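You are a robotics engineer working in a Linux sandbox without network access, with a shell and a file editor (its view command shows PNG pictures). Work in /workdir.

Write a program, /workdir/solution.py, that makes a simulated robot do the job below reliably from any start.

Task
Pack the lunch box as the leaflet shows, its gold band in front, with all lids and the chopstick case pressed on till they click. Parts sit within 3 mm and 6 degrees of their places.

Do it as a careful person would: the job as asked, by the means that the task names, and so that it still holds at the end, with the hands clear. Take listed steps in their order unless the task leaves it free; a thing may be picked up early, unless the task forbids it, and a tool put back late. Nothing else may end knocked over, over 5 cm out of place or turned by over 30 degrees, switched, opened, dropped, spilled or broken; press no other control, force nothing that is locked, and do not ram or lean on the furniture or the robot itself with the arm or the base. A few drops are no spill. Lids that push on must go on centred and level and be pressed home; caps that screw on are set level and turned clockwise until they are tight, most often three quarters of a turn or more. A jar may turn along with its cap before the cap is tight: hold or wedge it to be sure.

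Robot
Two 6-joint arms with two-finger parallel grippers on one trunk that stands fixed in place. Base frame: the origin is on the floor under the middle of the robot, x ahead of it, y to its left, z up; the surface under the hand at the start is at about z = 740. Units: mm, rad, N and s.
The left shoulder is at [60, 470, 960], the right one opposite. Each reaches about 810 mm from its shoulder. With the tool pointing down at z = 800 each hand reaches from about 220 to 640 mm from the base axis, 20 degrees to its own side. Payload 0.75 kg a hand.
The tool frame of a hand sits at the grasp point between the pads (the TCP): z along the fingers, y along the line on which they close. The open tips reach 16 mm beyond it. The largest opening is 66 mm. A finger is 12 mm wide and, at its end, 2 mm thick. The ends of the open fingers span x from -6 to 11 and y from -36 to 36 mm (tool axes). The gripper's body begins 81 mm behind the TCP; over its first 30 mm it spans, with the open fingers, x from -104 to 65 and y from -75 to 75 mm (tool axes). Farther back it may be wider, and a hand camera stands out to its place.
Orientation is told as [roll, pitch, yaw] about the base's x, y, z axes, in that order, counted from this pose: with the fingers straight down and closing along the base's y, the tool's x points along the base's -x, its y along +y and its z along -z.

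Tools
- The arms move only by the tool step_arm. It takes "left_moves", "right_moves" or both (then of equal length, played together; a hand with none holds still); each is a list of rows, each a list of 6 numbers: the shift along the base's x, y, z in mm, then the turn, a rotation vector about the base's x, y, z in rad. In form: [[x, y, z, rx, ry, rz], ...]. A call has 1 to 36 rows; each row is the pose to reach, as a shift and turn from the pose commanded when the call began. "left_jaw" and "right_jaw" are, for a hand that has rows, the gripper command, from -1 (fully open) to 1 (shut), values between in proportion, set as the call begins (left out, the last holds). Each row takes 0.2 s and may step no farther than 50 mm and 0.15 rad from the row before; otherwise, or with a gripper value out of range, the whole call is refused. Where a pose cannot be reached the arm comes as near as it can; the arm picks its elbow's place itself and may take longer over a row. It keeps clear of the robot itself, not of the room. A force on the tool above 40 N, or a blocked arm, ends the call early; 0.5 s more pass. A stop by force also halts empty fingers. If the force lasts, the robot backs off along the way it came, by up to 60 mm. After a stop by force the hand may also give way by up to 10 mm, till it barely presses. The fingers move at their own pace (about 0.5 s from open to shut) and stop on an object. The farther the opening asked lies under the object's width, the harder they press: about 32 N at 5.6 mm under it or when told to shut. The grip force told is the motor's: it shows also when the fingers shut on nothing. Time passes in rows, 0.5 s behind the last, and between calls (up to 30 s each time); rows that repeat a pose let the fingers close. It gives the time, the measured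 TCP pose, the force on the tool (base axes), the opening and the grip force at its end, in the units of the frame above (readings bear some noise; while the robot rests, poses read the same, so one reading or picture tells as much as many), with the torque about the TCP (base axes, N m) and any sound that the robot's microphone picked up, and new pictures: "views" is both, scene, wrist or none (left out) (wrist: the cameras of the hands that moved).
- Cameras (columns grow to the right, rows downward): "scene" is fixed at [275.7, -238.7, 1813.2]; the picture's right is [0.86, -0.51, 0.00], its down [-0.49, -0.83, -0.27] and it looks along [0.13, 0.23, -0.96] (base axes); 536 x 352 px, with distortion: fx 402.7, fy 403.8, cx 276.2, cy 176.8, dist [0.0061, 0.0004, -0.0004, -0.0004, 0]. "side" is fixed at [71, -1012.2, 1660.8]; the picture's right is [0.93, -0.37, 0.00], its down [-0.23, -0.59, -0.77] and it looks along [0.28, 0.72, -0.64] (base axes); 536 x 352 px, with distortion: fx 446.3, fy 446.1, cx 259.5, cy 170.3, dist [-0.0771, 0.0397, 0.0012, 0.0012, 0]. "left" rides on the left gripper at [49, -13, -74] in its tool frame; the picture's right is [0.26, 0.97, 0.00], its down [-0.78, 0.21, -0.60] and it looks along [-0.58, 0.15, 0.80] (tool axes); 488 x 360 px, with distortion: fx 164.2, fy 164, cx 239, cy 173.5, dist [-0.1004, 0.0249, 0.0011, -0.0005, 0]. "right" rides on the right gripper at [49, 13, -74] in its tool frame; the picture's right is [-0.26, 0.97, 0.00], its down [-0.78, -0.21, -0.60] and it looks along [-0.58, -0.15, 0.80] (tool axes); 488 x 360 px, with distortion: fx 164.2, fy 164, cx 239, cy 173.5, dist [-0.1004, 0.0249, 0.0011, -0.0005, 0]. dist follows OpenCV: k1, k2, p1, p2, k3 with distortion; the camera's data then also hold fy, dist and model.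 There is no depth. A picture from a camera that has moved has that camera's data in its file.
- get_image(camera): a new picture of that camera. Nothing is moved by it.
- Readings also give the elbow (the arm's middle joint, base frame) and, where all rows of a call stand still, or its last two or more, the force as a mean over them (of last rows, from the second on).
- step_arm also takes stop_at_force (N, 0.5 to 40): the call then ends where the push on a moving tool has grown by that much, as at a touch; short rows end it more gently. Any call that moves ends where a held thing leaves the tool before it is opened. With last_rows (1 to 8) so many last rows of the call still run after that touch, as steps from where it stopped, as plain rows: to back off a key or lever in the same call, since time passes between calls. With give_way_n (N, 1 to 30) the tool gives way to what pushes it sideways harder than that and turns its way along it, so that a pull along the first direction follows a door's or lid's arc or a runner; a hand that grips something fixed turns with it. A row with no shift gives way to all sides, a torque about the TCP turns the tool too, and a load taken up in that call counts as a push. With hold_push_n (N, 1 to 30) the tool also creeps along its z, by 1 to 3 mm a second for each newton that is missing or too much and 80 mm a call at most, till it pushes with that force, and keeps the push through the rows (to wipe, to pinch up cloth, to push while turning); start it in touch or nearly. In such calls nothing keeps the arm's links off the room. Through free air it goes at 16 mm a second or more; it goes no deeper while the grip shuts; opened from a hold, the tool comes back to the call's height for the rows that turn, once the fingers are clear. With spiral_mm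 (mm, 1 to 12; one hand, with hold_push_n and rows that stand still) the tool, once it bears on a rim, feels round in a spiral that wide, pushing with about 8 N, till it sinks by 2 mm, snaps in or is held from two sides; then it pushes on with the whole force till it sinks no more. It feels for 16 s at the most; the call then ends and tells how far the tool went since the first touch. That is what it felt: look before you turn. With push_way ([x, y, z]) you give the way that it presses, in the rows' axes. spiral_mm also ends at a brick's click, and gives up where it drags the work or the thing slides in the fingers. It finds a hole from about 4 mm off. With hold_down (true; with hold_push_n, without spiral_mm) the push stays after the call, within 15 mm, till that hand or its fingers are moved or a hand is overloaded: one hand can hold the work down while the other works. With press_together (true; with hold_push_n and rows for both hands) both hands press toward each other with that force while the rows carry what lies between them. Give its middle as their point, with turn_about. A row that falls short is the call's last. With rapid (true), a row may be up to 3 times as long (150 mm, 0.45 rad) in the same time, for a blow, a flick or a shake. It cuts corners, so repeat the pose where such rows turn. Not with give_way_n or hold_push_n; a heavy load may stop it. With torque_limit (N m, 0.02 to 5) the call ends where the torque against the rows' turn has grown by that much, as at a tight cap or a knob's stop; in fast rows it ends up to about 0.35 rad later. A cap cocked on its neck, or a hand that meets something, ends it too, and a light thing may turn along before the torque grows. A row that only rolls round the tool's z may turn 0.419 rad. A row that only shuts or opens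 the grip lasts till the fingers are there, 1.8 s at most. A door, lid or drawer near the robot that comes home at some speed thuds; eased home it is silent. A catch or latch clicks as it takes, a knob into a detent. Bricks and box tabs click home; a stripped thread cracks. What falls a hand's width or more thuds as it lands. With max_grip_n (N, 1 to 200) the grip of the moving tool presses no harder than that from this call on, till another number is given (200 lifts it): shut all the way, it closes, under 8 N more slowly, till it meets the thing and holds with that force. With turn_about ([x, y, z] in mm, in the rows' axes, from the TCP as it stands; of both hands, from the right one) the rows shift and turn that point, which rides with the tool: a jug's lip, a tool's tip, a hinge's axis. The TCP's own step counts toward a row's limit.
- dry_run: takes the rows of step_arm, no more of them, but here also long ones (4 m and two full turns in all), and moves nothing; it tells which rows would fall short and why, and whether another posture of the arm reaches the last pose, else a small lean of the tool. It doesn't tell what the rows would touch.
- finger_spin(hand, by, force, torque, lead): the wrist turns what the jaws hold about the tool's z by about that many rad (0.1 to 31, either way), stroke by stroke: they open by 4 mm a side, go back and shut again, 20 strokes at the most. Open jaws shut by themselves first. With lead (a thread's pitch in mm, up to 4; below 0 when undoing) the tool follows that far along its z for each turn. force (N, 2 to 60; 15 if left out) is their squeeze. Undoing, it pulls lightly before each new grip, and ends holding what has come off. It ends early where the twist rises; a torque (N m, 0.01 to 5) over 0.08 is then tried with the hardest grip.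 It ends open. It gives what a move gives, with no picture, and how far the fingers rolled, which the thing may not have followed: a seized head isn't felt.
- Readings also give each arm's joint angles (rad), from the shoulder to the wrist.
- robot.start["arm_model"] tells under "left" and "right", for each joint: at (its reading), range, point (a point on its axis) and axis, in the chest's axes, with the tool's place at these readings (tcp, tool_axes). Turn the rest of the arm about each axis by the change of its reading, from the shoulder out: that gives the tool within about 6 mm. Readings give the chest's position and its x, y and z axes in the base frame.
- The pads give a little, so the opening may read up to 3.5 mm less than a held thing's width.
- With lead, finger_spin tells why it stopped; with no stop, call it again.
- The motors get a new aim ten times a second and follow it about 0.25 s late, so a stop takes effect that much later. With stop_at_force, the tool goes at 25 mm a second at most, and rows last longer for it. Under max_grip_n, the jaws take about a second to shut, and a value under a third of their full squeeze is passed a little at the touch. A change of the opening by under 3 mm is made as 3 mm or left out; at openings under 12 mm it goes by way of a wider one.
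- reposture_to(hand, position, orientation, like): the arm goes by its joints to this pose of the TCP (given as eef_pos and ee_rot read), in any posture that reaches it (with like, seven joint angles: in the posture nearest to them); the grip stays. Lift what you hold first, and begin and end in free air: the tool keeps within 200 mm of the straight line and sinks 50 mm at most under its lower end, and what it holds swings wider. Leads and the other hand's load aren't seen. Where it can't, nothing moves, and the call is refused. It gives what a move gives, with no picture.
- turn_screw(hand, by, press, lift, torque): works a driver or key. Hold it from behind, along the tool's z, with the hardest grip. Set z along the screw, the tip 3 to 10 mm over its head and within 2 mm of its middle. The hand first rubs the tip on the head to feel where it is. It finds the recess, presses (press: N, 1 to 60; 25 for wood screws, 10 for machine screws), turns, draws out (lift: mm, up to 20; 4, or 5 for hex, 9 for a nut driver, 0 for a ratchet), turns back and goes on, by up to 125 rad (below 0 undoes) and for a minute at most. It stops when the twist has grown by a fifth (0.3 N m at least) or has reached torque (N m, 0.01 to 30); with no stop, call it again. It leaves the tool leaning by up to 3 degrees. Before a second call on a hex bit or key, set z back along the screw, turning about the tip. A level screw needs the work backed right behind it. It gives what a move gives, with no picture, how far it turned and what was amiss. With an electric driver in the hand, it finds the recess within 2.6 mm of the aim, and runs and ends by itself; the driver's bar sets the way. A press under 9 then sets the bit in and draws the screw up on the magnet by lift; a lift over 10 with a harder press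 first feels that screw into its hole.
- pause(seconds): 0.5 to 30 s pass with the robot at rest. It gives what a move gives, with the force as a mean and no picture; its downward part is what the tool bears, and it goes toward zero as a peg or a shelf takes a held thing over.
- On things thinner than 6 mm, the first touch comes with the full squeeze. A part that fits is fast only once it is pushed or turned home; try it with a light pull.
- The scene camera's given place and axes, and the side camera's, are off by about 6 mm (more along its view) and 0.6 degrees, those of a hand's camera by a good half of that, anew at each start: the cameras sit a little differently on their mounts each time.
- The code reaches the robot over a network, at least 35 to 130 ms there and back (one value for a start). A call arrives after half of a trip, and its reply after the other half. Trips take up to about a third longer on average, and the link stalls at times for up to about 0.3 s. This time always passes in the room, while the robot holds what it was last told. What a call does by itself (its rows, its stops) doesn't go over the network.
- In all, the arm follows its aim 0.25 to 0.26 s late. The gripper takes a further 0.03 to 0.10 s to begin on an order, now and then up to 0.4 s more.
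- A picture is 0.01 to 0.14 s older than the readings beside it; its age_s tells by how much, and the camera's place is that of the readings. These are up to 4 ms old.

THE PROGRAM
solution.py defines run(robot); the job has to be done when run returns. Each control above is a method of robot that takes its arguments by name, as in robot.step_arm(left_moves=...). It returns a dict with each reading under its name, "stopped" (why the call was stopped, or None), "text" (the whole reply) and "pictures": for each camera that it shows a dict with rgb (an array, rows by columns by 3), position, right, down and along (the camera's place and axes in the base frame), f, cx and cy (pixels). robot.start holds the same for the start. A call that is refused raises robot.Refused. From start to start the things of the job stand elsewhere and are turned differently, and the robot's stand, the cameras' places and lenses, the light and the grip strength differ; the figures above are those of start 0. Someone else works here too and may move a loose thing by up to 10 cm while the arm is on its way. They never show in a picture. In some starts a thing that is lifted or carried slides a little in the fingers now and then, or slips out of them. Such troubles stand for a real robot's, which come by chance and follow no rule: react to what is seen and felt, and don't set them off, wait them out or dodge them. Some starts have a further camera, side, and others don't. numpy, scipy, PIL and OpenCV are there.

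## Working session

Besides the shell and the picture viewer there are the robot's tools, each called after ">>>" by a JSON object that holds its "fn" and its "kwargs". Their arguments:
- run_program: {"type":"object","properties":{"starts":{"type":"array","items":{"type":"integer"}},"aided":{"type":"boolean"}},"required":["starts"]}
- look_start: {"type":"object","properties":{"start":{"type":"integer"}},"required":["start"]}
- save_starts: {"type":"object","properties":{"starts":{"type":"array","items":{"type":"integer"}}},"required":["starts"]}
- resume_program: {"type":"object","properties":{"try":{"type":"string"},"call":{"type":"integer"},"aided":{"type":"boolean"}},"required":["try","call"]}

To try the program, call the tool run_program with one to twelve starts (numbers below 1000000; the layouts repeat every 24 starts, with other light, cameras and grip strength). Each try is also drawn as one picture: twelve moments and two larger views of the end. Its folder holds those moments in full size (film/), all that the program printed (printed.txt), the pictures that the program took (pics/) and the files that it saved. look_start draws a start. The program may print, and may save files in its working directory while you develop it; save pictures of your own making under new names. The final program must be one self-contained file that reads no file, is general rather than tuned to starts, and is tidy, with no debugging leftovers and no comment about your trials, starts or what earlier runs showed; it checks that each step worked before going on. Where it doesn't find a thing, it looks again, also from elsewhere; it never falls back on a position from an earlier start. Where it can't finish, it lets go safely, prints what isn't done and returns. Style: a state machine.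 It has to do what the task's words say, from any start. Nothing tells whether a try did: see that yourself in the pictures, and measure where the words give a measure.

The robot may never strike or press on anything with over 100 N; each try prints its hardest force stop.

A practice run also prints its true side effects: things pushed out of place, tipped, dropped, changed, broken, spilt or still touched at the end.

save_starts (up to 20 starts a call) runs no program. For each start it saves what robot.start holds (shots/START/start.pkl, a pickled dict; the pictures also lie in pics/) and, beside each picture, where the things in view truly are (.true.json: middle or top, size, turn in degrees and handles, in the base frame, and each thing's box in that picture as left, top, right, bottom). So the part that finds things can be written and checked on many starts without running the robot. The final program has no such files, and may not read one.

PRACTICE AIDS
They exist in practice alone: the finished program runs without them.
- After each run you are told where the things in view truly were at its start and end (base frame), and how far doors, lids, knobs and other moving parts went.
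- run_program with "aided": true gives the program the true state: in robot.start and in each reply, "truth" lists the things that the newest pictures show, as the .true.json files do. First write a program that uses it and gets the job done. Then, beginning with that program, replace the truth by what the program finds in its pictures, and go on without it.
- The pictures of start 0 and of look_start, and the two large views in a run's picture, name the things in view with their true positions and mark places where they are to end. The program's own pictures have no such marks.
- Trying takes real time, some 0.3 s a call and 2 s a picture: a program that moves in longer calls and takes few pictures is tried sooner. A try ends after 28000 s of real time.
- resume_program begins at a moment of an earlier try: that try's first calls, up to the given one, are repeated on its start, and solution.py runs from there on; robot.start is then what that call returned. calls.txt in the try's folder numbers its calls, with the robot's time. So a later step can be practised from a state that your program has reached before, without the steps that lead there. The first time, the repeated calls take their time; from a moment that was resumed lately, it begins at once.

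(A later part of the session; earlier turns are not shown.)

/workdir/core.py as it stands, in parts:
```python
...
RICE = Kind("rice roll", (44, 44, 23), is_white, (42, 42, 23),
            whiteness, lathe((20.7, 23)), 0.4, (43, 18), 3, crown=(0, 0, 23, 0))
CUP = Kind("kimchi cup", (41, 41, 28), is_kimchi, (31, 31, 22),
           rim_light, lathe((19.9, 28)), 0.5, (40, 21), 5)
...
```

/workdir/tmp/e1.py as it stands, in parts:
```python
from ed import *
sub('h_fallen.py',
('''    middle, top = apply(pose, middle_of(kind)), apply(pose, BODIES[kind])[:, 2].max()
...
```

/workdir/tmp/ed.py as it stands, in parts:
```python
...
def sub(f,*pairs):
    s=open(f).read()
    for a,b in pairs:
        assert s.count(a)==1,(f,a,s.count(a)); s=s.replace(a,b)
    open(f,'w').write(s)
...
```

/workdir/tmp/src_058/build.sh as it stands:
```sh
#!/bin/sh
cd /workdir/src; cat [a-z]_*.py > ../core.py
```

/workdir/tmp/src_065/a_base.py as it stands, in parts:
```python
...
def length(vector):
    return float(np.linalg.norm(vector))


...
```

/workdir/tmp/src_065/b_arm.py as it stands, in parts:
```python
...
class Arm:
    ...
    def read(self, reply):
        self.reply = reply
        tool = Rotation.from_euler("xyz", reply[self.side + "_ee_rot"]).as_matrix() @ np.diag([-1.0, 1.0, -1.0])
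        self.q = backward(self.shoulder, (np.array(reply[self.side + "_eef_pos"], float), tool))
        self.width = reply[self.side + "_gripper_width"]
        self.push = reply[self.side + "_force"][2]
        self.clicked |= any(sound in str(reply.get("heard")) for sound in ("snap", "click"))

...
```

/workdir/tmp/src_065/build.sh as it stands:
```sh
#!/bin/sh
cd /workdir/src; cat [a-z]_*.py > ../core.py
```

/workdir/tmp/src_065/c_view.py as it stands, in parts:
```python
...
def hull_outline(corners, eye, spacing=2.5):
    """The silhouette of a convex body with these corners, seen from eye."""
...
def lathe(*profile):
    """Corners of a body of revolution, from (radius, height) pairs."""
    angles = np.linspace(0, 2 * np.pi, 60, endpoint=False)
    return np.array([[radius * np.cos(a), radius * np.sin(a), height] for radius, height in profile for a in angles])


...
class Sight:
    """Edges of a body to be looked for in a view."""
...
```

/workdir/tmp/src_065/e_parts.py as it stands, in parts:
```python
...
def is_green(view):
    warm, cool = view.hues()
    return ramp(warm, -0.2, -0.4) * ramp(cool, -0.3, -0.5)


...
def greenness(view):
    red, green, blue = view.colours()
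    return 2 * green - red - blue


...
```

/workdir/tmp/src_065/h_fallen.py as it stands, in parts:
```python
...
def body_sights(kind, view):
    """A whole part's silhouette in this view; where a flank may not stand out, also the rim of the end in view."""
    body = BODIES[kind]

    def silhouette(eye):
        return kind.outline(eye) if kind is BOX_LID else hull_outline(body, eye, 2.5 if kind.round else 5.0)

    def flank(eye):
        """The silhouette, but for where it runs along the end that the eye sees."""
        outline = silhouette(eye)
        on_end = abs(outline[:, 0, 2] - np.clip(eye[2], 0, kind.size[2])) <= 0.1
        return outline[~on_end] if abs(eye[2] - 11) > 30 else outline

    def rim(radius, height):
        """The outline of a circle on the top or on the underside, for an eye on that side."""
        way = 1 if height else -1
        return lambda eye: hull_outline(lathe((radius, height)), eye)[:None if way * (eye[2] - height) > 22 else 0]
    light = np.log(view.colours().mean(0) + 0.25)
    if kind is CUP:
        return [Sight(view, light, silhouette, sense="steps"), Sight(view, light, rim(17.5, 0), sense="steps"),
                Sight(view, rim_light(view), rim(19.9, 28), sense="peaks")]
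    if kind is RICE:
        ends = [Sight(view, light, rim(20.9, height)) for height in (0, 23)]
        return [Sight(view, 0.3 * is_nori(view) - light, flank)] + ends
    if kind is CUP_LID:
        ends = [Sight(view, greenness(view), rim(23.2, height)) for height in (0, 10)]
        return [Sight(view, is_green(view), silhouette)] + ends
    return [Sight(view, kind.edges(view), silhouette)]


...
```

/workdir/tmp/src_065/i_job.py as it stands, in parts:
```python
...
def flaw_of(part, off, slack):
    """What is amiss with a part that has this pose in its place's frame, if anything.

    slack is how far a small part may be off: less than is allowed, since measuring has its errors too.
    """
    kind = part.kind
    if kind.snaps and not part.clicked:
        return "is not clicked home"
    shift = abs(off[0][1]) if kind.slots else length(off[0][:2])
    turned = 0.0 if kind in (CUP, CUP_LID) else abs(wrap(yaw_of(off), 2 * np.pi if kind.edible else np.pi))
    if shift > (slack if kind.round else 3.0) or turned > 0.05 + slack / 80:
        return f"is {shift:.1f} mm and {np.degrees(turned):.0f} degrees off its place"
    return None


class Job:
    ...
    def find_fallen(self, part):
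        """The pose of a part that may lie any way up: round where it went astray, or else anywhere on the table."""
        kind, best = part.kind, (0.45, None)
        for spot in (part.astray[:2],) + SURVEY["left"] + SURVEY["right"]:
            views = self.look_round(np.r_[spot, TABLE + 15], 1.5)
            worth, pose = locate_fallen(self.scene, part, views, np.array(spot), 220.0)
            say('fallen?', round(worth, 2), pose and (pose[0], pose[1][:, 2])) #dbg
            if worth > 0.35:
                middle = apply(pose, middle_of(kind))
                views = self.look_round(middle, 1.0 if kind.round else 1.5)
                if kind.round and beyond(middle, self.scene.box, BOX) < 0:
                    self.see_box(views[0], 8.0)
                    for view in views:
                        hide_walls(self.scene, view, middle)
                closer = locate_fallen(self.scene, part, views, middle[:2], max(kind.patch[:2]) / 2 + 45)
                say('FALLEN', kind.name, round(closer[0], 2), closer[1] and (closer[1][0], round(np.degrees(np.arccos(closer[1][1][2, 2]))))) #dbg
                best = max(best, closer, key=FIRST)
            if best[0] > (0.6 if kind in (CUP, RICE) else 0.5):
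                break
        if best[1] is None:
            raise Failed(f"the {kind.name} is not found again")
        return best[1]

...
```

```bash
cd /workdir; sed -n 480,950p src/i_job.py
```

```text
        say('  short', plan.base is part, distance(plan.start, plan.goal), swivel(plan.start, plan.goal)) #dbg
        say('plan', plan.arm.side, round(plan.effort, 1), apply(plan.grip, PAD), np.round(np.degrees(np.arccos(-plan.grip[1][2, 2]))), plan.final) #dbg

    def is_all_but_there(self):
        """Whether the part in work needs no more than a small shift, which is then reckoned from the part itself."""
        part, plan = self.part, self.plan
        square = (part.kind.edible or part.kind is CASE) and swivel(plan.start, plan.goal) < 0.15
        near = distance(plan.start, plan.goal) < 9 and plan.start[1][2, 2] > 0.999
        return near and (square or part.kind is CUP or part.clicked)

    def approach(self):
        """Plan how to take the part, look over it and its neighbours, and measure it from above that grip."""
        part = self.part
        if part.astray is not None:
            return self.search_fallen
        part.tries += 1
        if part.tries > 12:
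            raise Failed(f"the {part.kind.name} does not get to its place")
        if not self.choose_transfer():
            if not self.box_ready or distance(self.scene.box, self.station) < 15:
                raise Failed(f"no hand can bring the {part.kind.name} to its place")
            self.box_ready, self.slides = False, 0
            return self.clear_way
        arm = self.plan.arm
        if not self.scene.is_in_box(part):
            view = self.look_over(arm, part.pose[0], 230.0, back=30.0 + 50.0 * (part.overlooked % 3))
            if not self.see_start(view, 4.0):
                return self.search_part
            if part.kind.round and not self.see_neighbours(view):
                return self.approach
        if part.kind.edible and not part.skins:
            view = self.look_close(arm, part)
            if not self.see_start(view, 2.0):
                return self.search_part
            part.skins = skin_of(part.kind, view, part.pose),
        self.use(arm)
        travel(arm, self.above(compose(self.start, self.plan.grip), room=20.0))
        seen = self.see_start(arm.look(), 3.0 if part.kind.round else 1.5, least=0.45)
        return self.take if seen else self.search_part

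    def search_part(self):
        """Look for the part in work, and first for the box if it was last seen in or on that."""
        part = self.part
        if part.astray is None and part is not self.scene.lid and beyond(part.pose[0], self.scene.box, BOX) < 0:
            self.find_box()
        return self.next_step if part.astray is None and self.find_part(part) else self.search_fallen

    def take(self):
        """Measure the part once more from just above it, grip it and lift it."""
        part, plan, arm = self.part, self.plan, self.arm
        kind, tool = part.kind, compose(self.start, plan.grip)
        solids = self.scene.solids([part, part.base] if part.clicked else [part])
        rise = next(h for h in np.arange(kind.size[2] - kind.pinch[1] + 16, 200, 3)
                    if clearance(apply(raised(tool, h), hand_points(OPEN)), solids) > 3)
        arm.move(raised(tool, rise), pace=20)
        view = arm.look()
        if not self.see_start(view, 1.5, least=0.45):
            return self.search_part
        if kind.edible:
            part.skins = part.skins[0], skin_of(kind, view, part.pose)
        tool = compose(self.start, plan.grip)
        opening = opening_for(tool, plan.width, solids)
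        arm.grip(opening)
        arm.settle(raised(tool, rise), within=1.2)
        if clearance(apply(tool, hand_points(opening)), solids) > 0:
            arm.move(raised(tool, 0.7), pace=8)
        else:
            arm.sink(rise, 10.0, step=3.0)
        if arm.pose[0][2] > tool[0][2] + 8:
            self.let_go(opening)
            return self.search_part if plan.base is part or part.clicked else self.rescue(part.pose)
        arm.nudge(tool, PAD, within=1.0, tries=2)
        self.taken = self.close_on(plan, self.start, kind.squeeze)
        if not self.taken:
            self.let_go(opening)
            return self.search_part
        if plan.base is part:
            return self.shift
        arm.move(raised(tool, 20), pace=7)
        arm.move(self.above(tool, plan.grip), pace=20)
        return self.carry

    def shift(self):
        """Get ready for a small shift.  A food is lifted just clear, and seen for how it has turned in the grip."""
        plan, arm = self.plan, self.arm
        if self.part.kind.edible:
            grip = plan.grip
            arm.move(raised(arm.pose_at(arm.aim), 6), pace=3)
            self.see_held(arm.look())
            plan.grip = compose(flat_pose(0, 0, 0, yaw_of(compose(plan.grip, inverse(grip)))), grip)
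        return self.set_on if self.part.kind is CASE else self.ease_in

    def vantage(self):
        """Where the hand first looks at its goal from: over it, or aside so that the part does not hide its base."""
        plan = self.plan
        hover = self.above(compose(self.goal, plan.grip), plan.grip, 45.0)
        shifts = itertools.product((0, 20), (30, 70, 0), (-60, 60, -40 * plan.arm.sign))
        spots = [(np.r_[(plan.base.pose[0] - hover[1] @ [x, y, 0])[:2], hover[0][2] - lower], hover[1])
                 for lower, x, y in shifts if plan.base]
        return next((spot for spot in spots if plan.arm.margin(spot) > 5), hover)

    def carry(self):
        """Bring the part over its goal, and measure both: first from afar, then from close by."""
        plan, arm = self.plan, self.plan.arm
        if plan.onward:
            return self.hand_over
        if plan.base is self.part:
            return self.put_back
        self.use(arm)
        low = self.above(compose(self.goal, plan.grip), plan.grip)
        on_the_way = map(arm.pose_at, arm.line(arm.pose, low, 25))      # a long part dips an end as the wrist turns
        dip = max(self.above(tool, plan.grip)[0][2] - tool[0][2] for tool in on_the_way)
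        say('dip', round(dip, 1)) #dbg
        travel(arm, low, low[0][2] + dip, pace=25)
        arm.move(self.vantage(), pace=20)
        for spread in (4.0, 1.2):
            view = arm.look()
            if not self.holding():
                return self.recover
            self.see_held(view)
            if not self.see_goal(view, spread) and not self.goal_checked:
                return self.search_goal
            self.goal_checked = True
            hover = self.above(compose(self.goal, plan.grip), plan.grip, 7.0)
            travel(arm, hover, arm.pose[0][2], pace=15)
            arm.settle(hover, self.held_point, tries=1 if spread > 2 else 4)
        say('over', difference(compose(arm.pose, inverse(plan.grip)), compose(hover, inverse(plan.grip))) * [1, 1, 1, 100, 100, 100]) #dbg
        if self.part.kind.slots:
            return self.slot_in
        if self.part.kind.snaps and plan.final and not self.part.clicked:
            return self.cap if self.part.kind is CUP_LID else self.set_on
        return self.set_down

    def search_goal(self):
        """Look with the free hand whether what the held part is to go in or on has been moved."""
        scene = self.scene
        box, lid = scene.box, scene.lid.pose
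        if self.plan.base is scene.lid:
            if not self.find_part(scene.lid):
                raise Failed("the box lid is not found again")
            scene.put(scene.lid, lid if distance(scene.lid.pose, lid) < 5 else scene.lid.pose)
        else:
            self.find_box()
            scene.move_box(box if distance(scene.box, box) < 5 else scene.box)
        self.goal_checked = True
        return self.carry if strain(self.plan.arm, compose(self.goal, self.plan.grip)) < np.inf else self.put_back

    def put_back(self):
        """Stand the held part where it was taken from."""
        plan, arm = self.plan, self.plan.arm
        tool = compose(self.start, plan.grip)
        self.use(arm)
        travel(arm, self.above(tool, plan.grip))
        arm.settle(self.above(tool, plan.grip), self.held_point)
        arm.move(raised(tool, 12), pace=7)
        arm.sink(12, 5.0)
        self.let_go(self.part.kind.pinch[0] + 8)
        return self.next_step

    def try_again(self):
        """Lift a part that has met something on its way down."""
        self.part.tries += 1
        self.arm.move(self.above(self.arm.pose, self.plan.grip), pace=8)
        if self.part.tries > 12:
            raise Failed(f"the {self.part.kind.name} does not go in")
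        if self.part.tries % 3:
            return self.carry
        return self.put_back if self.part.kind.round else self.search_goal

    def ease_over(self, tries=6):
        """Bring the held part sideways right over its goal.  A cup or its lid keeps whatever yaw it has."""
        arm, goal = self.arm, self.goal
        if self.part.kind in (CUP, CUP_LID):
            goal = goal[0], compose(arm.pose, inverse(self.plan.grip))[1]
        arm.nudge(compose(goal, self.plan.grip), self.held_point, tries=tries)

    def short_of_goal(self):
        """How far the held part still is above its goal."""
        return apply(self.arm.pose, self.held_point)[2] - self.goal[0][2]

    def slot_in(self):
        """Dip one end of a divider into the box and lead it to the wall; then level it and rock it between the ribs."""
        part, plan, arm, goal = self.part, self.plan, self.arm, self.goal
        size, grip = part.kind.size[0], plan.grip

        def held(end, rise, inset, height):
            corner, tilt = np.array([end * size / 2, 0, 0]), rot_y(end * rise / size)
            return compose(compose(goal, (corner - tilt @ corner + [-end * inset, 0, height], tilt)), grip)
        nearer = np.sign(apply(inverse(goal), arm.shoulder)[0])
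        end = max((nearer, -nearer), key=lambda end: min(arm.margin(held(end, 20, 4, 45)), 5))
        corner = apply(inverse(grip), [end * size / 2, 0, 0])
        arm.move(held(end, 20, 4, 58), pace=10)
        arm.settle(held(end, 20, 4, 58), corner, within=1.0)
        arm.move(held(end, 20, 4, 45), pace=5)
        arm.nudge(held(end, 20, -3.5, 45), corner, within=1.0, tries=3)
        arm.move(held(end, 0, -3.0, 47), pace=4)
        arm.nudge(held(end, 0, -2.0, 47), self.held_point, within=1.0, tries=3, lever=size / 2)
        arm.rock_down(self.short_of_goal() - 29, self.held_point, goal[0], 3 * goal[1][:, 1])
        self.see_held(arm.look())
        if length(difference(plan.grip, grip)[3:]) > 0.05 or not self.holding():
            return self.recover
        if self.short_of_goal() < 36:
            arm.sink(self.short_of_goal() + 3, 8.0, step=4.0)
        say('down', difference(compose(arm.pose, inverse(plan.grip)), self.goal) * [1, 1, 1, 100, 100, 100], arm.push) #dbg
        if self.short_of_goal() > 6:
            return self.try_again
        part.pose = goal
        arm.move(arm.pose)
        self.let_go(14)
        return self.inspect

    def set_down(self):
        self.arm.move(raised(compose(self.goal, self.plan.grip), 3.5 if self.plan.final else 1.2), pace=7)
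        return self.ease_in

    def ease_in(self):
        """Ease the held part sideways into its place, and let go."""
        part, goal = self.part, self.goal
        if self.plan.final:
            self.ease_over()
        say('down', difference(compose(self.arm.pose, inverse(self.plan.grip)), goal) * [1, 1, 1, 100, 100, 100], self.arm.push) #dbg
        self.scene.put(part, flat_pose(*goal[0], yaw_of(compose(self.arm.pose, inverse(self.plan.grip)))))
        self.let_go(part.kind.pinch[0] + (4 if self.scene.is_in_box(part) else 12))
        return self.inspect

    def cap(self):
        """Lower a cup's lid till it hangs round the rim, bearing on nothing, and lead both to their place."""
        part, arm = self.part, self.arm
        arm.move(raised(compose(self.goal, self.plan.grip), 9), pace=7)
        self.ease_over()
        led = apply(arm.pose_at(arm.aim), self.held_point)
        arm.sink(led[2] - self.goal[0][2] - 3.3, 5.0, steady=(self.held_point, self.goal[0]))
        say('down', difference(compose(arm.pose, inverse(self.plan.grip)), self.goal) * [1, 1, 1, 100, 100, 100], arm.push) #dbg
        if self.short_of_goal() > 5:
            return self.try_again
        part.base.pose = self.scene.place_of(part.base)
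        self.ease_over(tries=3)
        return self.release

    def set_on(self):
        """Lower the box's lid or the case till it bears on its seat, and press it home."""
        part, plan, arm = self.part, self.plan, self.arm
        arm.move(raised(compose(self.goal, plan.grip), 11), pace=7)
        self.ease_over()
        steady = self.held_point, self.goal[0]
        arm.sink(self.short_of_goal() + 1, 5.0, steady=steady)
        say('down', difference(compose(arm.pose, inverse(plan.grip)), self.goal) * [1, 1, 1, 100, 100, 100], arm.push) #dbg
        if not arm.clicked:
            if self.short_of_goal() > (8 if part.kind is CASE else 5):
                return self.try_again
            arm.sink(self.short_of_goal() + 4, MOST_PUSH, steady=steady)
            say('pressed', difference(compose(arm.pose, inverse(plan.grip)), self.goal) * [1, 1, 1, 100, 100, 100], arm.push) #dbg
            arm.move(arm.pose)
        return self.release

    def release(self):
        part = self.part
        part.pose = raised(self.goal, part.kind.proud)
        self.let_go(part.kind.pinch[0] + 4)
        return self.inspect if self.note_click() and part.packed else self.press

    def note_click(self):
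        """Tells whether the part in work has just clicked home.  The box's lid and the case are then there for good."""
        part = self.part
        if not self.arm.clicked or not part.kind.snaps or part.clicked:
            return False
        part.pose, part.clicked, part.packed = raised(part.pose, -part.kind.proud), True, not part.kind.round
        return True

    def press(self):
        """Press on the middle of a lid or the case with the shut fingers, till it clicks."""
        part, arm = self.part, self.arm
        if not self.see_part(part, arm.look(), 2.0, least=0.45):
            return self.search_part
        tool = compose(self.goal, self.plan.grip)[1]
        top = apply(part.pose, (CASE_SEAT if part.kind is BOX_LID else part.kind.size[2]) * UP)
        tool = top - tool @ TIP, tool
        arm.grip(0, rows=4)
        arm.move(raised(tool, 22), pace=15)
        arm.settle(raised(tool, 22))
        arm.move(raised(tool, 6), pace=6)
        arm.nudge(tool, TIP, within=0.8)
        arm.clicked = False
        arm.sink(10, 5.0, steady=(TIP, top))
        say('contact', difference(arm.pose, tool)[:3], arm.push) #dbg
        if arm.pose[0][2] - tool[0][2] < 3 and not arm.clicked:
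            arm.sink(part.kind.proud + 6, 18.0 if part.clicked else MOST_PUSH, steady=(TIP, top))
        say('pressed', difference(arm.pose, tool)[:3], arm.push) #dbg
        arm.move(raised(arm.pose, 12), pace=5)
        arm.move(self.above(tool, room=25.0))
        arm.grip(OPEN)
        self.note_click()
        return self.inspect

    def inspect(self):
        """Measure the part where it has been put; it counts as packed only if that is its place."""
        part, scene = self.part, self.scene
        if part is scene.lid or not self.plan.final:
            seen = self.see_part(part, self.arm.look(), least=0.5)
        elif part.kind is CASE:
            view = self.look_across(self.arm)
            seen = self.see_part(scene.lid, view) and self.see_part(part, view)
        else:
            seen = self.see_contents([part], [self.arm.look(), self.look_across(self.arm)])
        if not seen and not part.packed:
            return self.search_part
        if self.plan.final:
            part.flaw = self.flaw(part, min(1.35 + 0.1 * part.tries, 2.4))
            say('PLACED', part.kind.name, compose(inverse(scene.place_of(part)), part.pose)[0], round(np.degrees(swivel(part.pose, scene.place_of(part))), 1), part.clicked, part.flaw) #dbg
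            part.packed = part.flaw is None or part.tries >= 9 or part.packed
        return self.next_step

    # ---- states: a part that has fallen

    def search_fallen(self):
        """Find a part that has gone astray.  If it stands, it is packed as ever; else plan how to set it right."""
        part, scene = self.part, self.scene
        pose, home = self.find_fallen(part), part.pose
        ground = scene.ground(part, pose[0])
        if pose[1][2, 2] > 0.995 and abs(pose[0][2] - ground) < 4:
            part.pose, part.astray = flat_pose(*pose[0][:2], ground, yaw_of(pose)), None
            view = self.look_close(self.arm, part) if part.kind.round else self.look_over(self.arm, pose[0], 230.0)
            if self.see_part(part, view) and self.choose_transfer():
                return self.next_step
        part.pose = home
        return self.rescue(pose)

    def rescue(self, pose):
        """Plan to take the part from this pose by any grip: a long one to its place, a small one to a free spot."""
        part, scene = self.part, self.scene
        part.astray = pose[0]
        free = parking(scene, part) + [part.pose] * (distance(part.pose, pose) > 12)
        places = free if part.kind.round else [scene.place_of(part)]
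        plan = plan_rescue(self.arms, part, pose, places, scene.solids([part]))
        lodged = plan.effort > LODGED and part.kind.round and beyond(pose[0], scene.box, BOX) < 0
        if lodged:
            plan = plan_dislodge(scene, self.nearest_first(pose[0]), part.kind, pose)
        if plan.arm is None or len(part.rescues) > 8:
            raise Failed(f"no hand can take the {part.kind.name} as it lies")
        part.rescues += compose(pose, plan.grip),
        self.adopt(plan, not part.kind.round)
        return self.dislodge if lodged else self.pick_up

    def dislodge(self):
        """Lay the shut fingertips on a part that is lodged in the box, and draw it toward where there is room."""
        plan, arm = self.plan, self.plan.arm
        tool = compose(plan.start, plan.grip)
        self.use(arm)
        travel(arm, self.above(tool, room=25.0))
        arm.grip(0)
        arm.settle(raised(tool, 25), within=1.2)
        arm.move(raised(tool, 4), pace=7)
        arm.sink(16, 3.5)
        pressing = arm.pose_at(arm.aim)
        arm.move((pressing[0] + plan.goal[0] - plan.start[0], pressing[1]), pace=4)
        say('dislodged', arm.pose[0] - tool[0], arm.push) #dbg
        arm.move(self.above(arm.pose, room=25.0), pace=8)
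        arm.grip(OPEN)
        return self.search_fallen

    def pick_up(self):
        """Take the part in work as it lies, feeling the way down along the fingers."""
        part, plan, arm = self.part, self.plan, self.plan.arm
        solids, tool = self.scene.solids([part]), compose(plan.start, plan.grip)
        opening = opening_for(raised(tool, 6), plan.width, solids)
        top = apply(plan.start, BODIES[part.kind])[:, 2].max()
        hands = ((way, apply(backed(tool, way), hand_points(OPEN))) for way in np.arange(20.0, 300.0, 3.0))
        way = next(way for way, hand in hands if hand[:, 2].min() > top + 4 and clearance(hand, solids) > 3)
        self.use(arm)
        travel(arm, raised(backed(tool, way), 30), 930.0)
        arm.settle(backed(tool, way), within=2.0)
        pose = refit_body(part.kind, arm.look(), plan.start, 2.5, 0.03)
        tool = compose(pose, plan.grip)
        arm.grip(opening)
        arm.settle(backed(tool, way), within=1.2)
        arm.sink(way - 8, 7.0, 4.0, way=tool[1][:, 2])
        arm.nudge(tool, PAD, within=1.0, tries=3, axes=tool[1])
        arm.sink(min((tool[0] - arm.pose[0]) @ tool[1][:, 2] + 1, 14), 5.0, way=tool[1][:, 2])
        self.taken = length(tool[0] - arm.pose[0]) < 9 and self.close_on(plan, pose, part.kind.squeeze)
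        if not self.taken:
            arm.grip(opening)
            arm.move(backed(tool, way), pace=8)
            arm.grip(OPEN)
            return self.search_fallen
        arm.move(raised(tool, 20), pace=7)
        arm.move(raised(tool, max(self.above(tool, plan.grip)[0][2] - tool[0][2], 25.0)), pace=15)
        part.astray = (plan.onward or plan).goal[0] if part.kind.round else None
        return self.carry

    def hand_over(self):
        """Pass the held part to the other hand in the air, and bring both hands back to pointing down."""
        give, take = self.plan, self.plan.onward
        take.arm.grip(OPEN)
        for hand in (give, take):
            travel(hand.arm, hub_pose(hand.arm), 930.0, pace=25)
        for hand in (give, take):
            hand.arm.swing(aside(hand.arm, compose(give.goal, hand.grip)))
        with contextlib.suppress(Stopped):
            self.meet(give, take)
        passed = take.arm.shut and take.holds
        if passed:
            self.adopt(take, give.final)
        else:
            take.grip = backed(take.grip, -2.0)
        empty, self.arm = give if passed else take, self.plan.arm
        tool = compose(give.goal, empty.grip)
        empty.arm.grip(min(empty.width + 20, OPEN), rows=4)
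        empty.arm.move(backed(tool, 70.0), aside(empty.arm, tool), pace=10)
        empty.arm.grip(OPEN)
        for arm in (empty.arm, self.arm):
            arm.swing(hub_pose(arm))
        return self.carry if passed else self.recover

    def meet(self, give, take):
        """The one hand holds the part out; the other measures it, and shuts on it.

        From so near and straight on, the outline of a round part tells neither its distance nor its tilt.
        """
        kind, taker = self.part.kind, take.arm
        give.arm.reach(compose(give.goal, give.grip), PAD)
        pose = compose(give.arm.pose, inverse(give.grip))
        for way, across, turned in ((70.0, 5.0, 0.15), (35.0, 2.0, 0.06)):
            spread = (np.array([across, across, 0.1]), 0.01) if kind.round else (across, turned)
            taker.reach(backed(compose(pose, take.grip), way), PAD)
            pose = refit_body(kind, taker.look(), pose, *spread)
        taker.grip(min(take.width + 20, OPEN))
        taker.reach(compose(pose, take.grip), PAD)
        self.close_on(take, pose, kind.squeeze)

    # ---- states: when things go wrong, and the end

    def recover(self):
        """After a stop: go on with the part if it is still in the hand, else look for it."""
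        part, arm = self.part, self.arm
        self.stops += 1
        if self.stops > 12 or self.scene is None:
            raise Failed("a hand keeps running into something")
        if self.holding() and arm is self.plan.arm:
            return self.release if arm.clicked and part.kind.snaps else self.try_again
        if self.taken and arm is self.plan.arm:
            self.taken, part.astray = False, None if part.clicked else arm.pose[0]
        elif arm.shut and arm.width > 0.7:
            arm.grip(18, rows=4)
        if part and self.plan and arm is self.plan.arm:
            self.note_click()
        arm.move(raised(arm.pose, max(self.above(arm.pose, room=25.0)[0][2] - arm.pose[0][2], 10.0)), pace=12)
        arm.grip(OPEN)
        arm.restart()
        if self.holding():
            return self.carry
        if part is not self.scene.lid:
            self.find_box()
        return self.search_part if part else self.next_step

    def finish(self):
        """Put back what a hand still holds, draw the hands clear, and tell what is not done."""
        with contextlib.suppress(Stopped, self.robot.Refused):
            if self.holding():
                self.put_back()
        for arm in self.arms:
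            with contextlib.suppress(Stopped, self.robot.Refused):
                if arm.shut:
                    arm.grip(arm.width + 12)
                travel(arm, rest_pose(arm))
        for part in self.scene.parts if self.scene else leaflet():
            if part.flaw or not part.packed:
                print(f"Not done: the {part.kind.name} {part.flaw or 'is not packed'}.")


def run(robot):
    Job(robot).run()
```

```bash
cd /workdir; cat tmp/t9.py; cat tmp/sm.py | head -60; cat tmp/dev_solution.py
```

```text
from rep import *
import time
builtins.extra={}
old=C.body_sights; R=C.ramp
def rim(radius,height):
    way=1 if height else -1
    return lambda eye: C.hull_outline(C.lathe((radius,height)),eye)[:None if way*(eye[2]-height)>22 else 0]
def sil(eye): return C.hull_outline(C.BODIES[C.CUP_LID],eye,2.5)
def dim(v):
    warm,cool=(cv2.GaussianBlur(h,(0,0),0.5) for h in v.hues()); return R(warm,0.15,-0.15)*R(cool,-0.2,-0.45)
def dim2(v):
    r,g,b=v.colours(); return R(2*g-r-b,0.02,0.12)*R(v.hues()[0],0.1,-0.1)
variants={'old':old,
 'ends':lambda k,v:[C.Sight(v,C.is_green(v),sil)]+[C.Sight(v,C.greenness(v),rim(23.2,h)) for h in (0,10)],
 'dim':lambda k,v:[C.Sight(v,dim(v),sil)],
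 'dim2':lambda k,v:[C.Sight(v,dim2(v),sil)],
 'dim2ends':lambda k,v:[C.Sight(v,dim2(v),sil)]+[C.Sight(v,C.greenness(v),rim(23.2,h)) for h in (0,10)],
}
if __name__=='__main__':
  cases=pickle.load(open('lidcases2.pkl','rb'))
  for n,(b,t) in enumerate(cases):
    line=f"{n:2d} t{t['tilt']:3d} z{t['centre'][2]:.0f}"
    for name,f in variants.items():
        if sys.argv[1:] and name not in sys.argv[1:]: continue
        job,V=harness.loads(b); c=np.array(t['centre']); C.body_sights=f
        if C.beyond(c,job.scene.box,C.BOX)<0:
            for v in V: C.hide_walls(job.scene,v,c)
        w,p=C.locate_fallen(job.scene,job.part,V,c[:2]+[3,-2],68.)
        e=C.apply(p,[0,0,5])-c
        line+=f" | {name} {w:.2f} {C.length(e[:2]):.1f} {e[2]:+.1f} {np.degrees(np.arccos(np.clip(p[1][2,2],-1,1)))-t['tilt']:+4.0f}"
    print(line,flush=True)
"summary of runs"
from rep import *
import re
P={'small croquette':[(-30.5,42.25),(-81.5,42.25)],'chicken bite':[(30.5,42.25),(81.5,42.25)],'rice roll slice':[(-30.5,-42.25),(-81.5,-42.25)],'kimchi cup':[(30.5,-42.25),(81.5,-42.25)],'cup lid':[(30.5,-42.25),(81.5,-42.25)]}
for run in sys.argv[1:]:
    print('==',run)
    for l in open(f'/workdir/runs/{run}/dbg.txt'):
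        if re.search(r'STATE (try_again|search|recover|put_back|shift)|STOP|KEY (?!heard snap|stops so far)|TEXT|FAILED|Traceback|not clear',l) or ('PLACED' in l and not l.rstrip().endswith('None')): print(l.rstrip()[:150])
    L,X=log_of(run); T={}
    r=L[-1][2]
    if 'truth' not in r: continue
    for e in L[-40:]:
        tt=e[2].get('truth',[])
        for n in {t['name'] for t in tt}:
            q=[t for t in tt if t['name']==n]
            if len(q)>=len(T.get(n,[])) or len(q)==2: T[n]=q
    b=T['lunch box'][0]; B=C.flat_pose(*b['centre'][:2],740,np.radians(b['yaw'])); o=[]
    for n,q in T.items():
        for t in q:
            if 'pizza' in n or 'tray' in n or n=='lunch box': continue
            p=C.apply(C.inverse(B),t['centre'])[:2]; d=min((p-g for g in np.array(P.get(n,[(0,0)]))),key=C.length)
            y=(t['yaw']-b['yaw']+45)%90-45
            o.append(f"{n.split()[-1 if 'small' in n else 0][:5]} {C.length(d):.1f}"+(f"/{y:.0f}" if 'cup' not in n else f"z{t['foot_top_z'][0]-740:.0f}")+(f" TILT{t['tilt']}" if t['tilt']>0 else ''))
    print(' | '.join(sorted(o)))
import sys; sys.path.insert(0,'/workdir')
import core, harness
run=harness.wrap(core.run)
```

```bash
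cd /workdir/tmp; python - <<'P'
s=open('t9.py').read()
s=s.replace("variants={'old':old,","""def rim2(radius,height,lim):
    way=1 if height else -1
    return lambda eye: C.hull_outline(C.lathe((radius,height)),eye)[:None if way*(eye[2]-height)>lim*C.length(eye) else 0]
variants={'old':old,
 'sil':lambda k,v:[C.Sight(v,C.is_green(v),sil)],
 'e5':lambda k,v:[C.Sight(v,C.is_green(v),sil)]+[C.Sight(v,C.greenness(v),rim2(23.2,h,0.5)) for h in (0,10)],""")
open('t9.py','w').write(s)
P
(python t9.py old e5 > t9a.txt &) ; python t9.py sil > t9b.txt; sleep 60; paste t9a.txt t9b.txt
```

```text
 0 t  0 z777 | old 0.72 0.4 +1.0   +2 | e5 0.72 0.4 +1.6   +6	 0 t  0 z777 | sil 0.59 0.2 +3.5  +10
 1 t 35 z790 | old 0.66 1.7 +0.4   -5 | e5 0.66 1.5 +0.6   -3	 1 t 35 z790 | sil 0.60 1.5 +3.1   +3
 2 t  0 z777 | old 0.67 1.5 +1.3   +2 | e5 0.67 1.5 +1.3   +2	 2 t  0 z777 | sil 0.59 1.7 +3.8   +6
 3 t 51 z766 | old 0.58 1.5 +0.4   -1 | e5 0.60 1.5 +0.1   -0	 3 t 51 z766 | sil 0.67 1.6 -1.8   +1
 4 t 25 z772 | old 0.77 4.9 +0.8   -2 | e5 0.77 4.9 +0.8   -2	 4 t 25 z772 | sil 0.81 5.4 +0.3   +1
 5 t 13 z775 | old 0.79 5.5 +0.8   -2 | e5 0.79 5.5 +0.7   -3	 5 t 13 z775 | sil 0.66 5.4 +1.4   -1
 6 t111 z767 | old 0.52 4.6 +3.3   +2 | e5 0.55 4.5 +3.2   +2	 6 t111 z767 | sil 0.61 4.4 +2.6   +3
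 7 t112 z767 | old 0.56 4.6 +2.1   +1 | e5 0.61 4.5 +2.0   +1	 7 t112 z767 | sil 0.66 4.5 +1.3   +2
 8 t 20 z753 | old 0.96 5.1 -1.0   -1 | e5 0.96 5.1 -1.0   -1	 8 t 20 z753 | sil 0.93 5.2 -0.1   +2
 9 t121 z766 | old 0.60 5.5 +1.8   +0 | e5 0.64 5.4 +2.1   +1	 9 t121 z766 | sil 0.72 5.1 +0.9   +1
	10 t180 z745 | sil 0.87 4.7 +0.6   -0
	11 t  0 z756 | sil 0.87 3.6 +0.1   +0
	12 t180 z749 | sil 0.64 3.3 +3.0   -3
	13 t  0 z745 | sil 0.89 3.3 +0.5   +0
	14 t  0 z745 | sil 0.84 7.0 +1.0   +0
	15 t123 z766 | sil 0.66 5.2 +0.5   +1
	16 t  0 z745 | sil 0.62 7.2 +0.0   +0
	17 t  0 z745 | sil 0.77 7.8 +0.1   +0
	18 t 90 z768 | sil 0.71 0.8 +0.0   -3
	19 t 64 z767 | sil 0.60 3.1 -1.3   +7
	20 t 90 z767 | sil 0.58 1.3 +0.0   +5
	21 t 90 z767 | sil 0.42 0.7 +6.2   -2
```

```bash
cd /workdir/tmp; sleep 75; cat t9a.txt | tail -12
```

```text
 6 t111 z767 | old 0.52 4.6 +3.3   +2 | e5 0.55 4.5 +3.2   +2
 7 t112 z767 | old 0.56 4.6 +2.1   +1 | e5 0.61 4.5 +2.0   +1
 8 t 20 z753 | old 0.96 5.1 -1.0   -1 | e5 0.96 5.1 -1.0   -1
 9 t121 z766 | old 0.60 5.5 +1.8   +0 | e5 0.64 5.4 +2.1   +1
10 t180 z745 | old 0.92 4.7 +0.9   -0 | e5 0.92 4.7 +0.9   -0
11 t  0 z756 | old 0.91 3.6 -0.3   +0 | e5 0.91 3.6 -0.3   +0
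12 t180 z749 | old 0.77 3.1 +1.2   -0 | e5 0.77 3.1 +1.2   -0
13 t  0 z745 | old 0.93 3.3 +0.2   +0 | e5 0.93 3.3 +0.2   +0
14 t  0 z745 | old 0.89 6.9 +0.9   +0 | e5 0.89 6.9 +0.9   +0
15 t123 z766 | old 0.69 5.8 +1.0   +1 | e5 0.68 5.7 +1.2   +1
16 t  0 z745 | old 0.79 6.8 -0.3   +0 | e5 0.79 6.8 -0.3   +0
17 t  0 z745 | old 0.88 7.6 -0.2   +0 | e5 0.88 7.6 -0.2   +0
```

```bash
cd /workdir/tmp; sleep 50; cat t9a.txt | tail -4
```

```text
18 t 90 z768 | old 0.59 0.7 +0.3   -3 | e5 0.71 0.8 +0.0   -3
19 t 64 z767 | old 0.44 5.2 -0.5  +15 | e5 0.57 3.1 -1.0   +7
20 t 90 z767 | old 0.52 1.2 +2.6   +0 | e5 0.58 1.3 +0.0   +5
21 t 90 z767 | old 0.35 0.8 +6.6   -1 | e5 0.41 1.5 +6.3   -6
```

```bash
cd /workdir/tmp; python - <<'P'
from ed import *
sub('h_fallen.py',
 ('''    def rim(radius, height):
        """The outline of a circle on the top or on the underside, for an eye on that side."""
        way = 1 if height else -1
        return lambda eye: hull_outline(lathe((radius, height)), eye)[:None if way * (eye[2] - height) > 22 else 0]
''','''    def rim(radius, height, steep=0.0):
        """The outline of a circle on the top or on the underside, for an eye that looks steeply enough at that side."""
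        def outline(eye):
            facing = (1 if height else -1) * (eye[2] - height) > max(22, steep * length(eye))
            return hull_outline(lathe((radius, height)), eye)[:None if facing else 0]
        return outline
'''),
 ("rim(23.2, height)) for","rim(23.2, height, 0.5)) for"))
sub('i_job.py',
 ('''        kind, best = part.kind, (0.45, None)
''','''        kind = part.kind
        least, enough = (0.45, 0.6) if kind in (CUP, RICE) else (0.35, 0.5)     # white is more easily mistaken
        best = least, None
'''),
 ("            if worth > 0.35:\n","            if worth > least - 0.1:\n"),
 ("            if best[0] > (0.6 if kind in (CUP, RICE) else 0.5):\n","            if best[0] > enough:\n"))
P
cd /workdir; sh src/build.sh; python -c "import core"; awk 'length>120 && !/#dbg/ {print FILENAME": "FNR}' src/*.py; cp tmp/dev_solution.py solution.py
```

```text
(no output)
```

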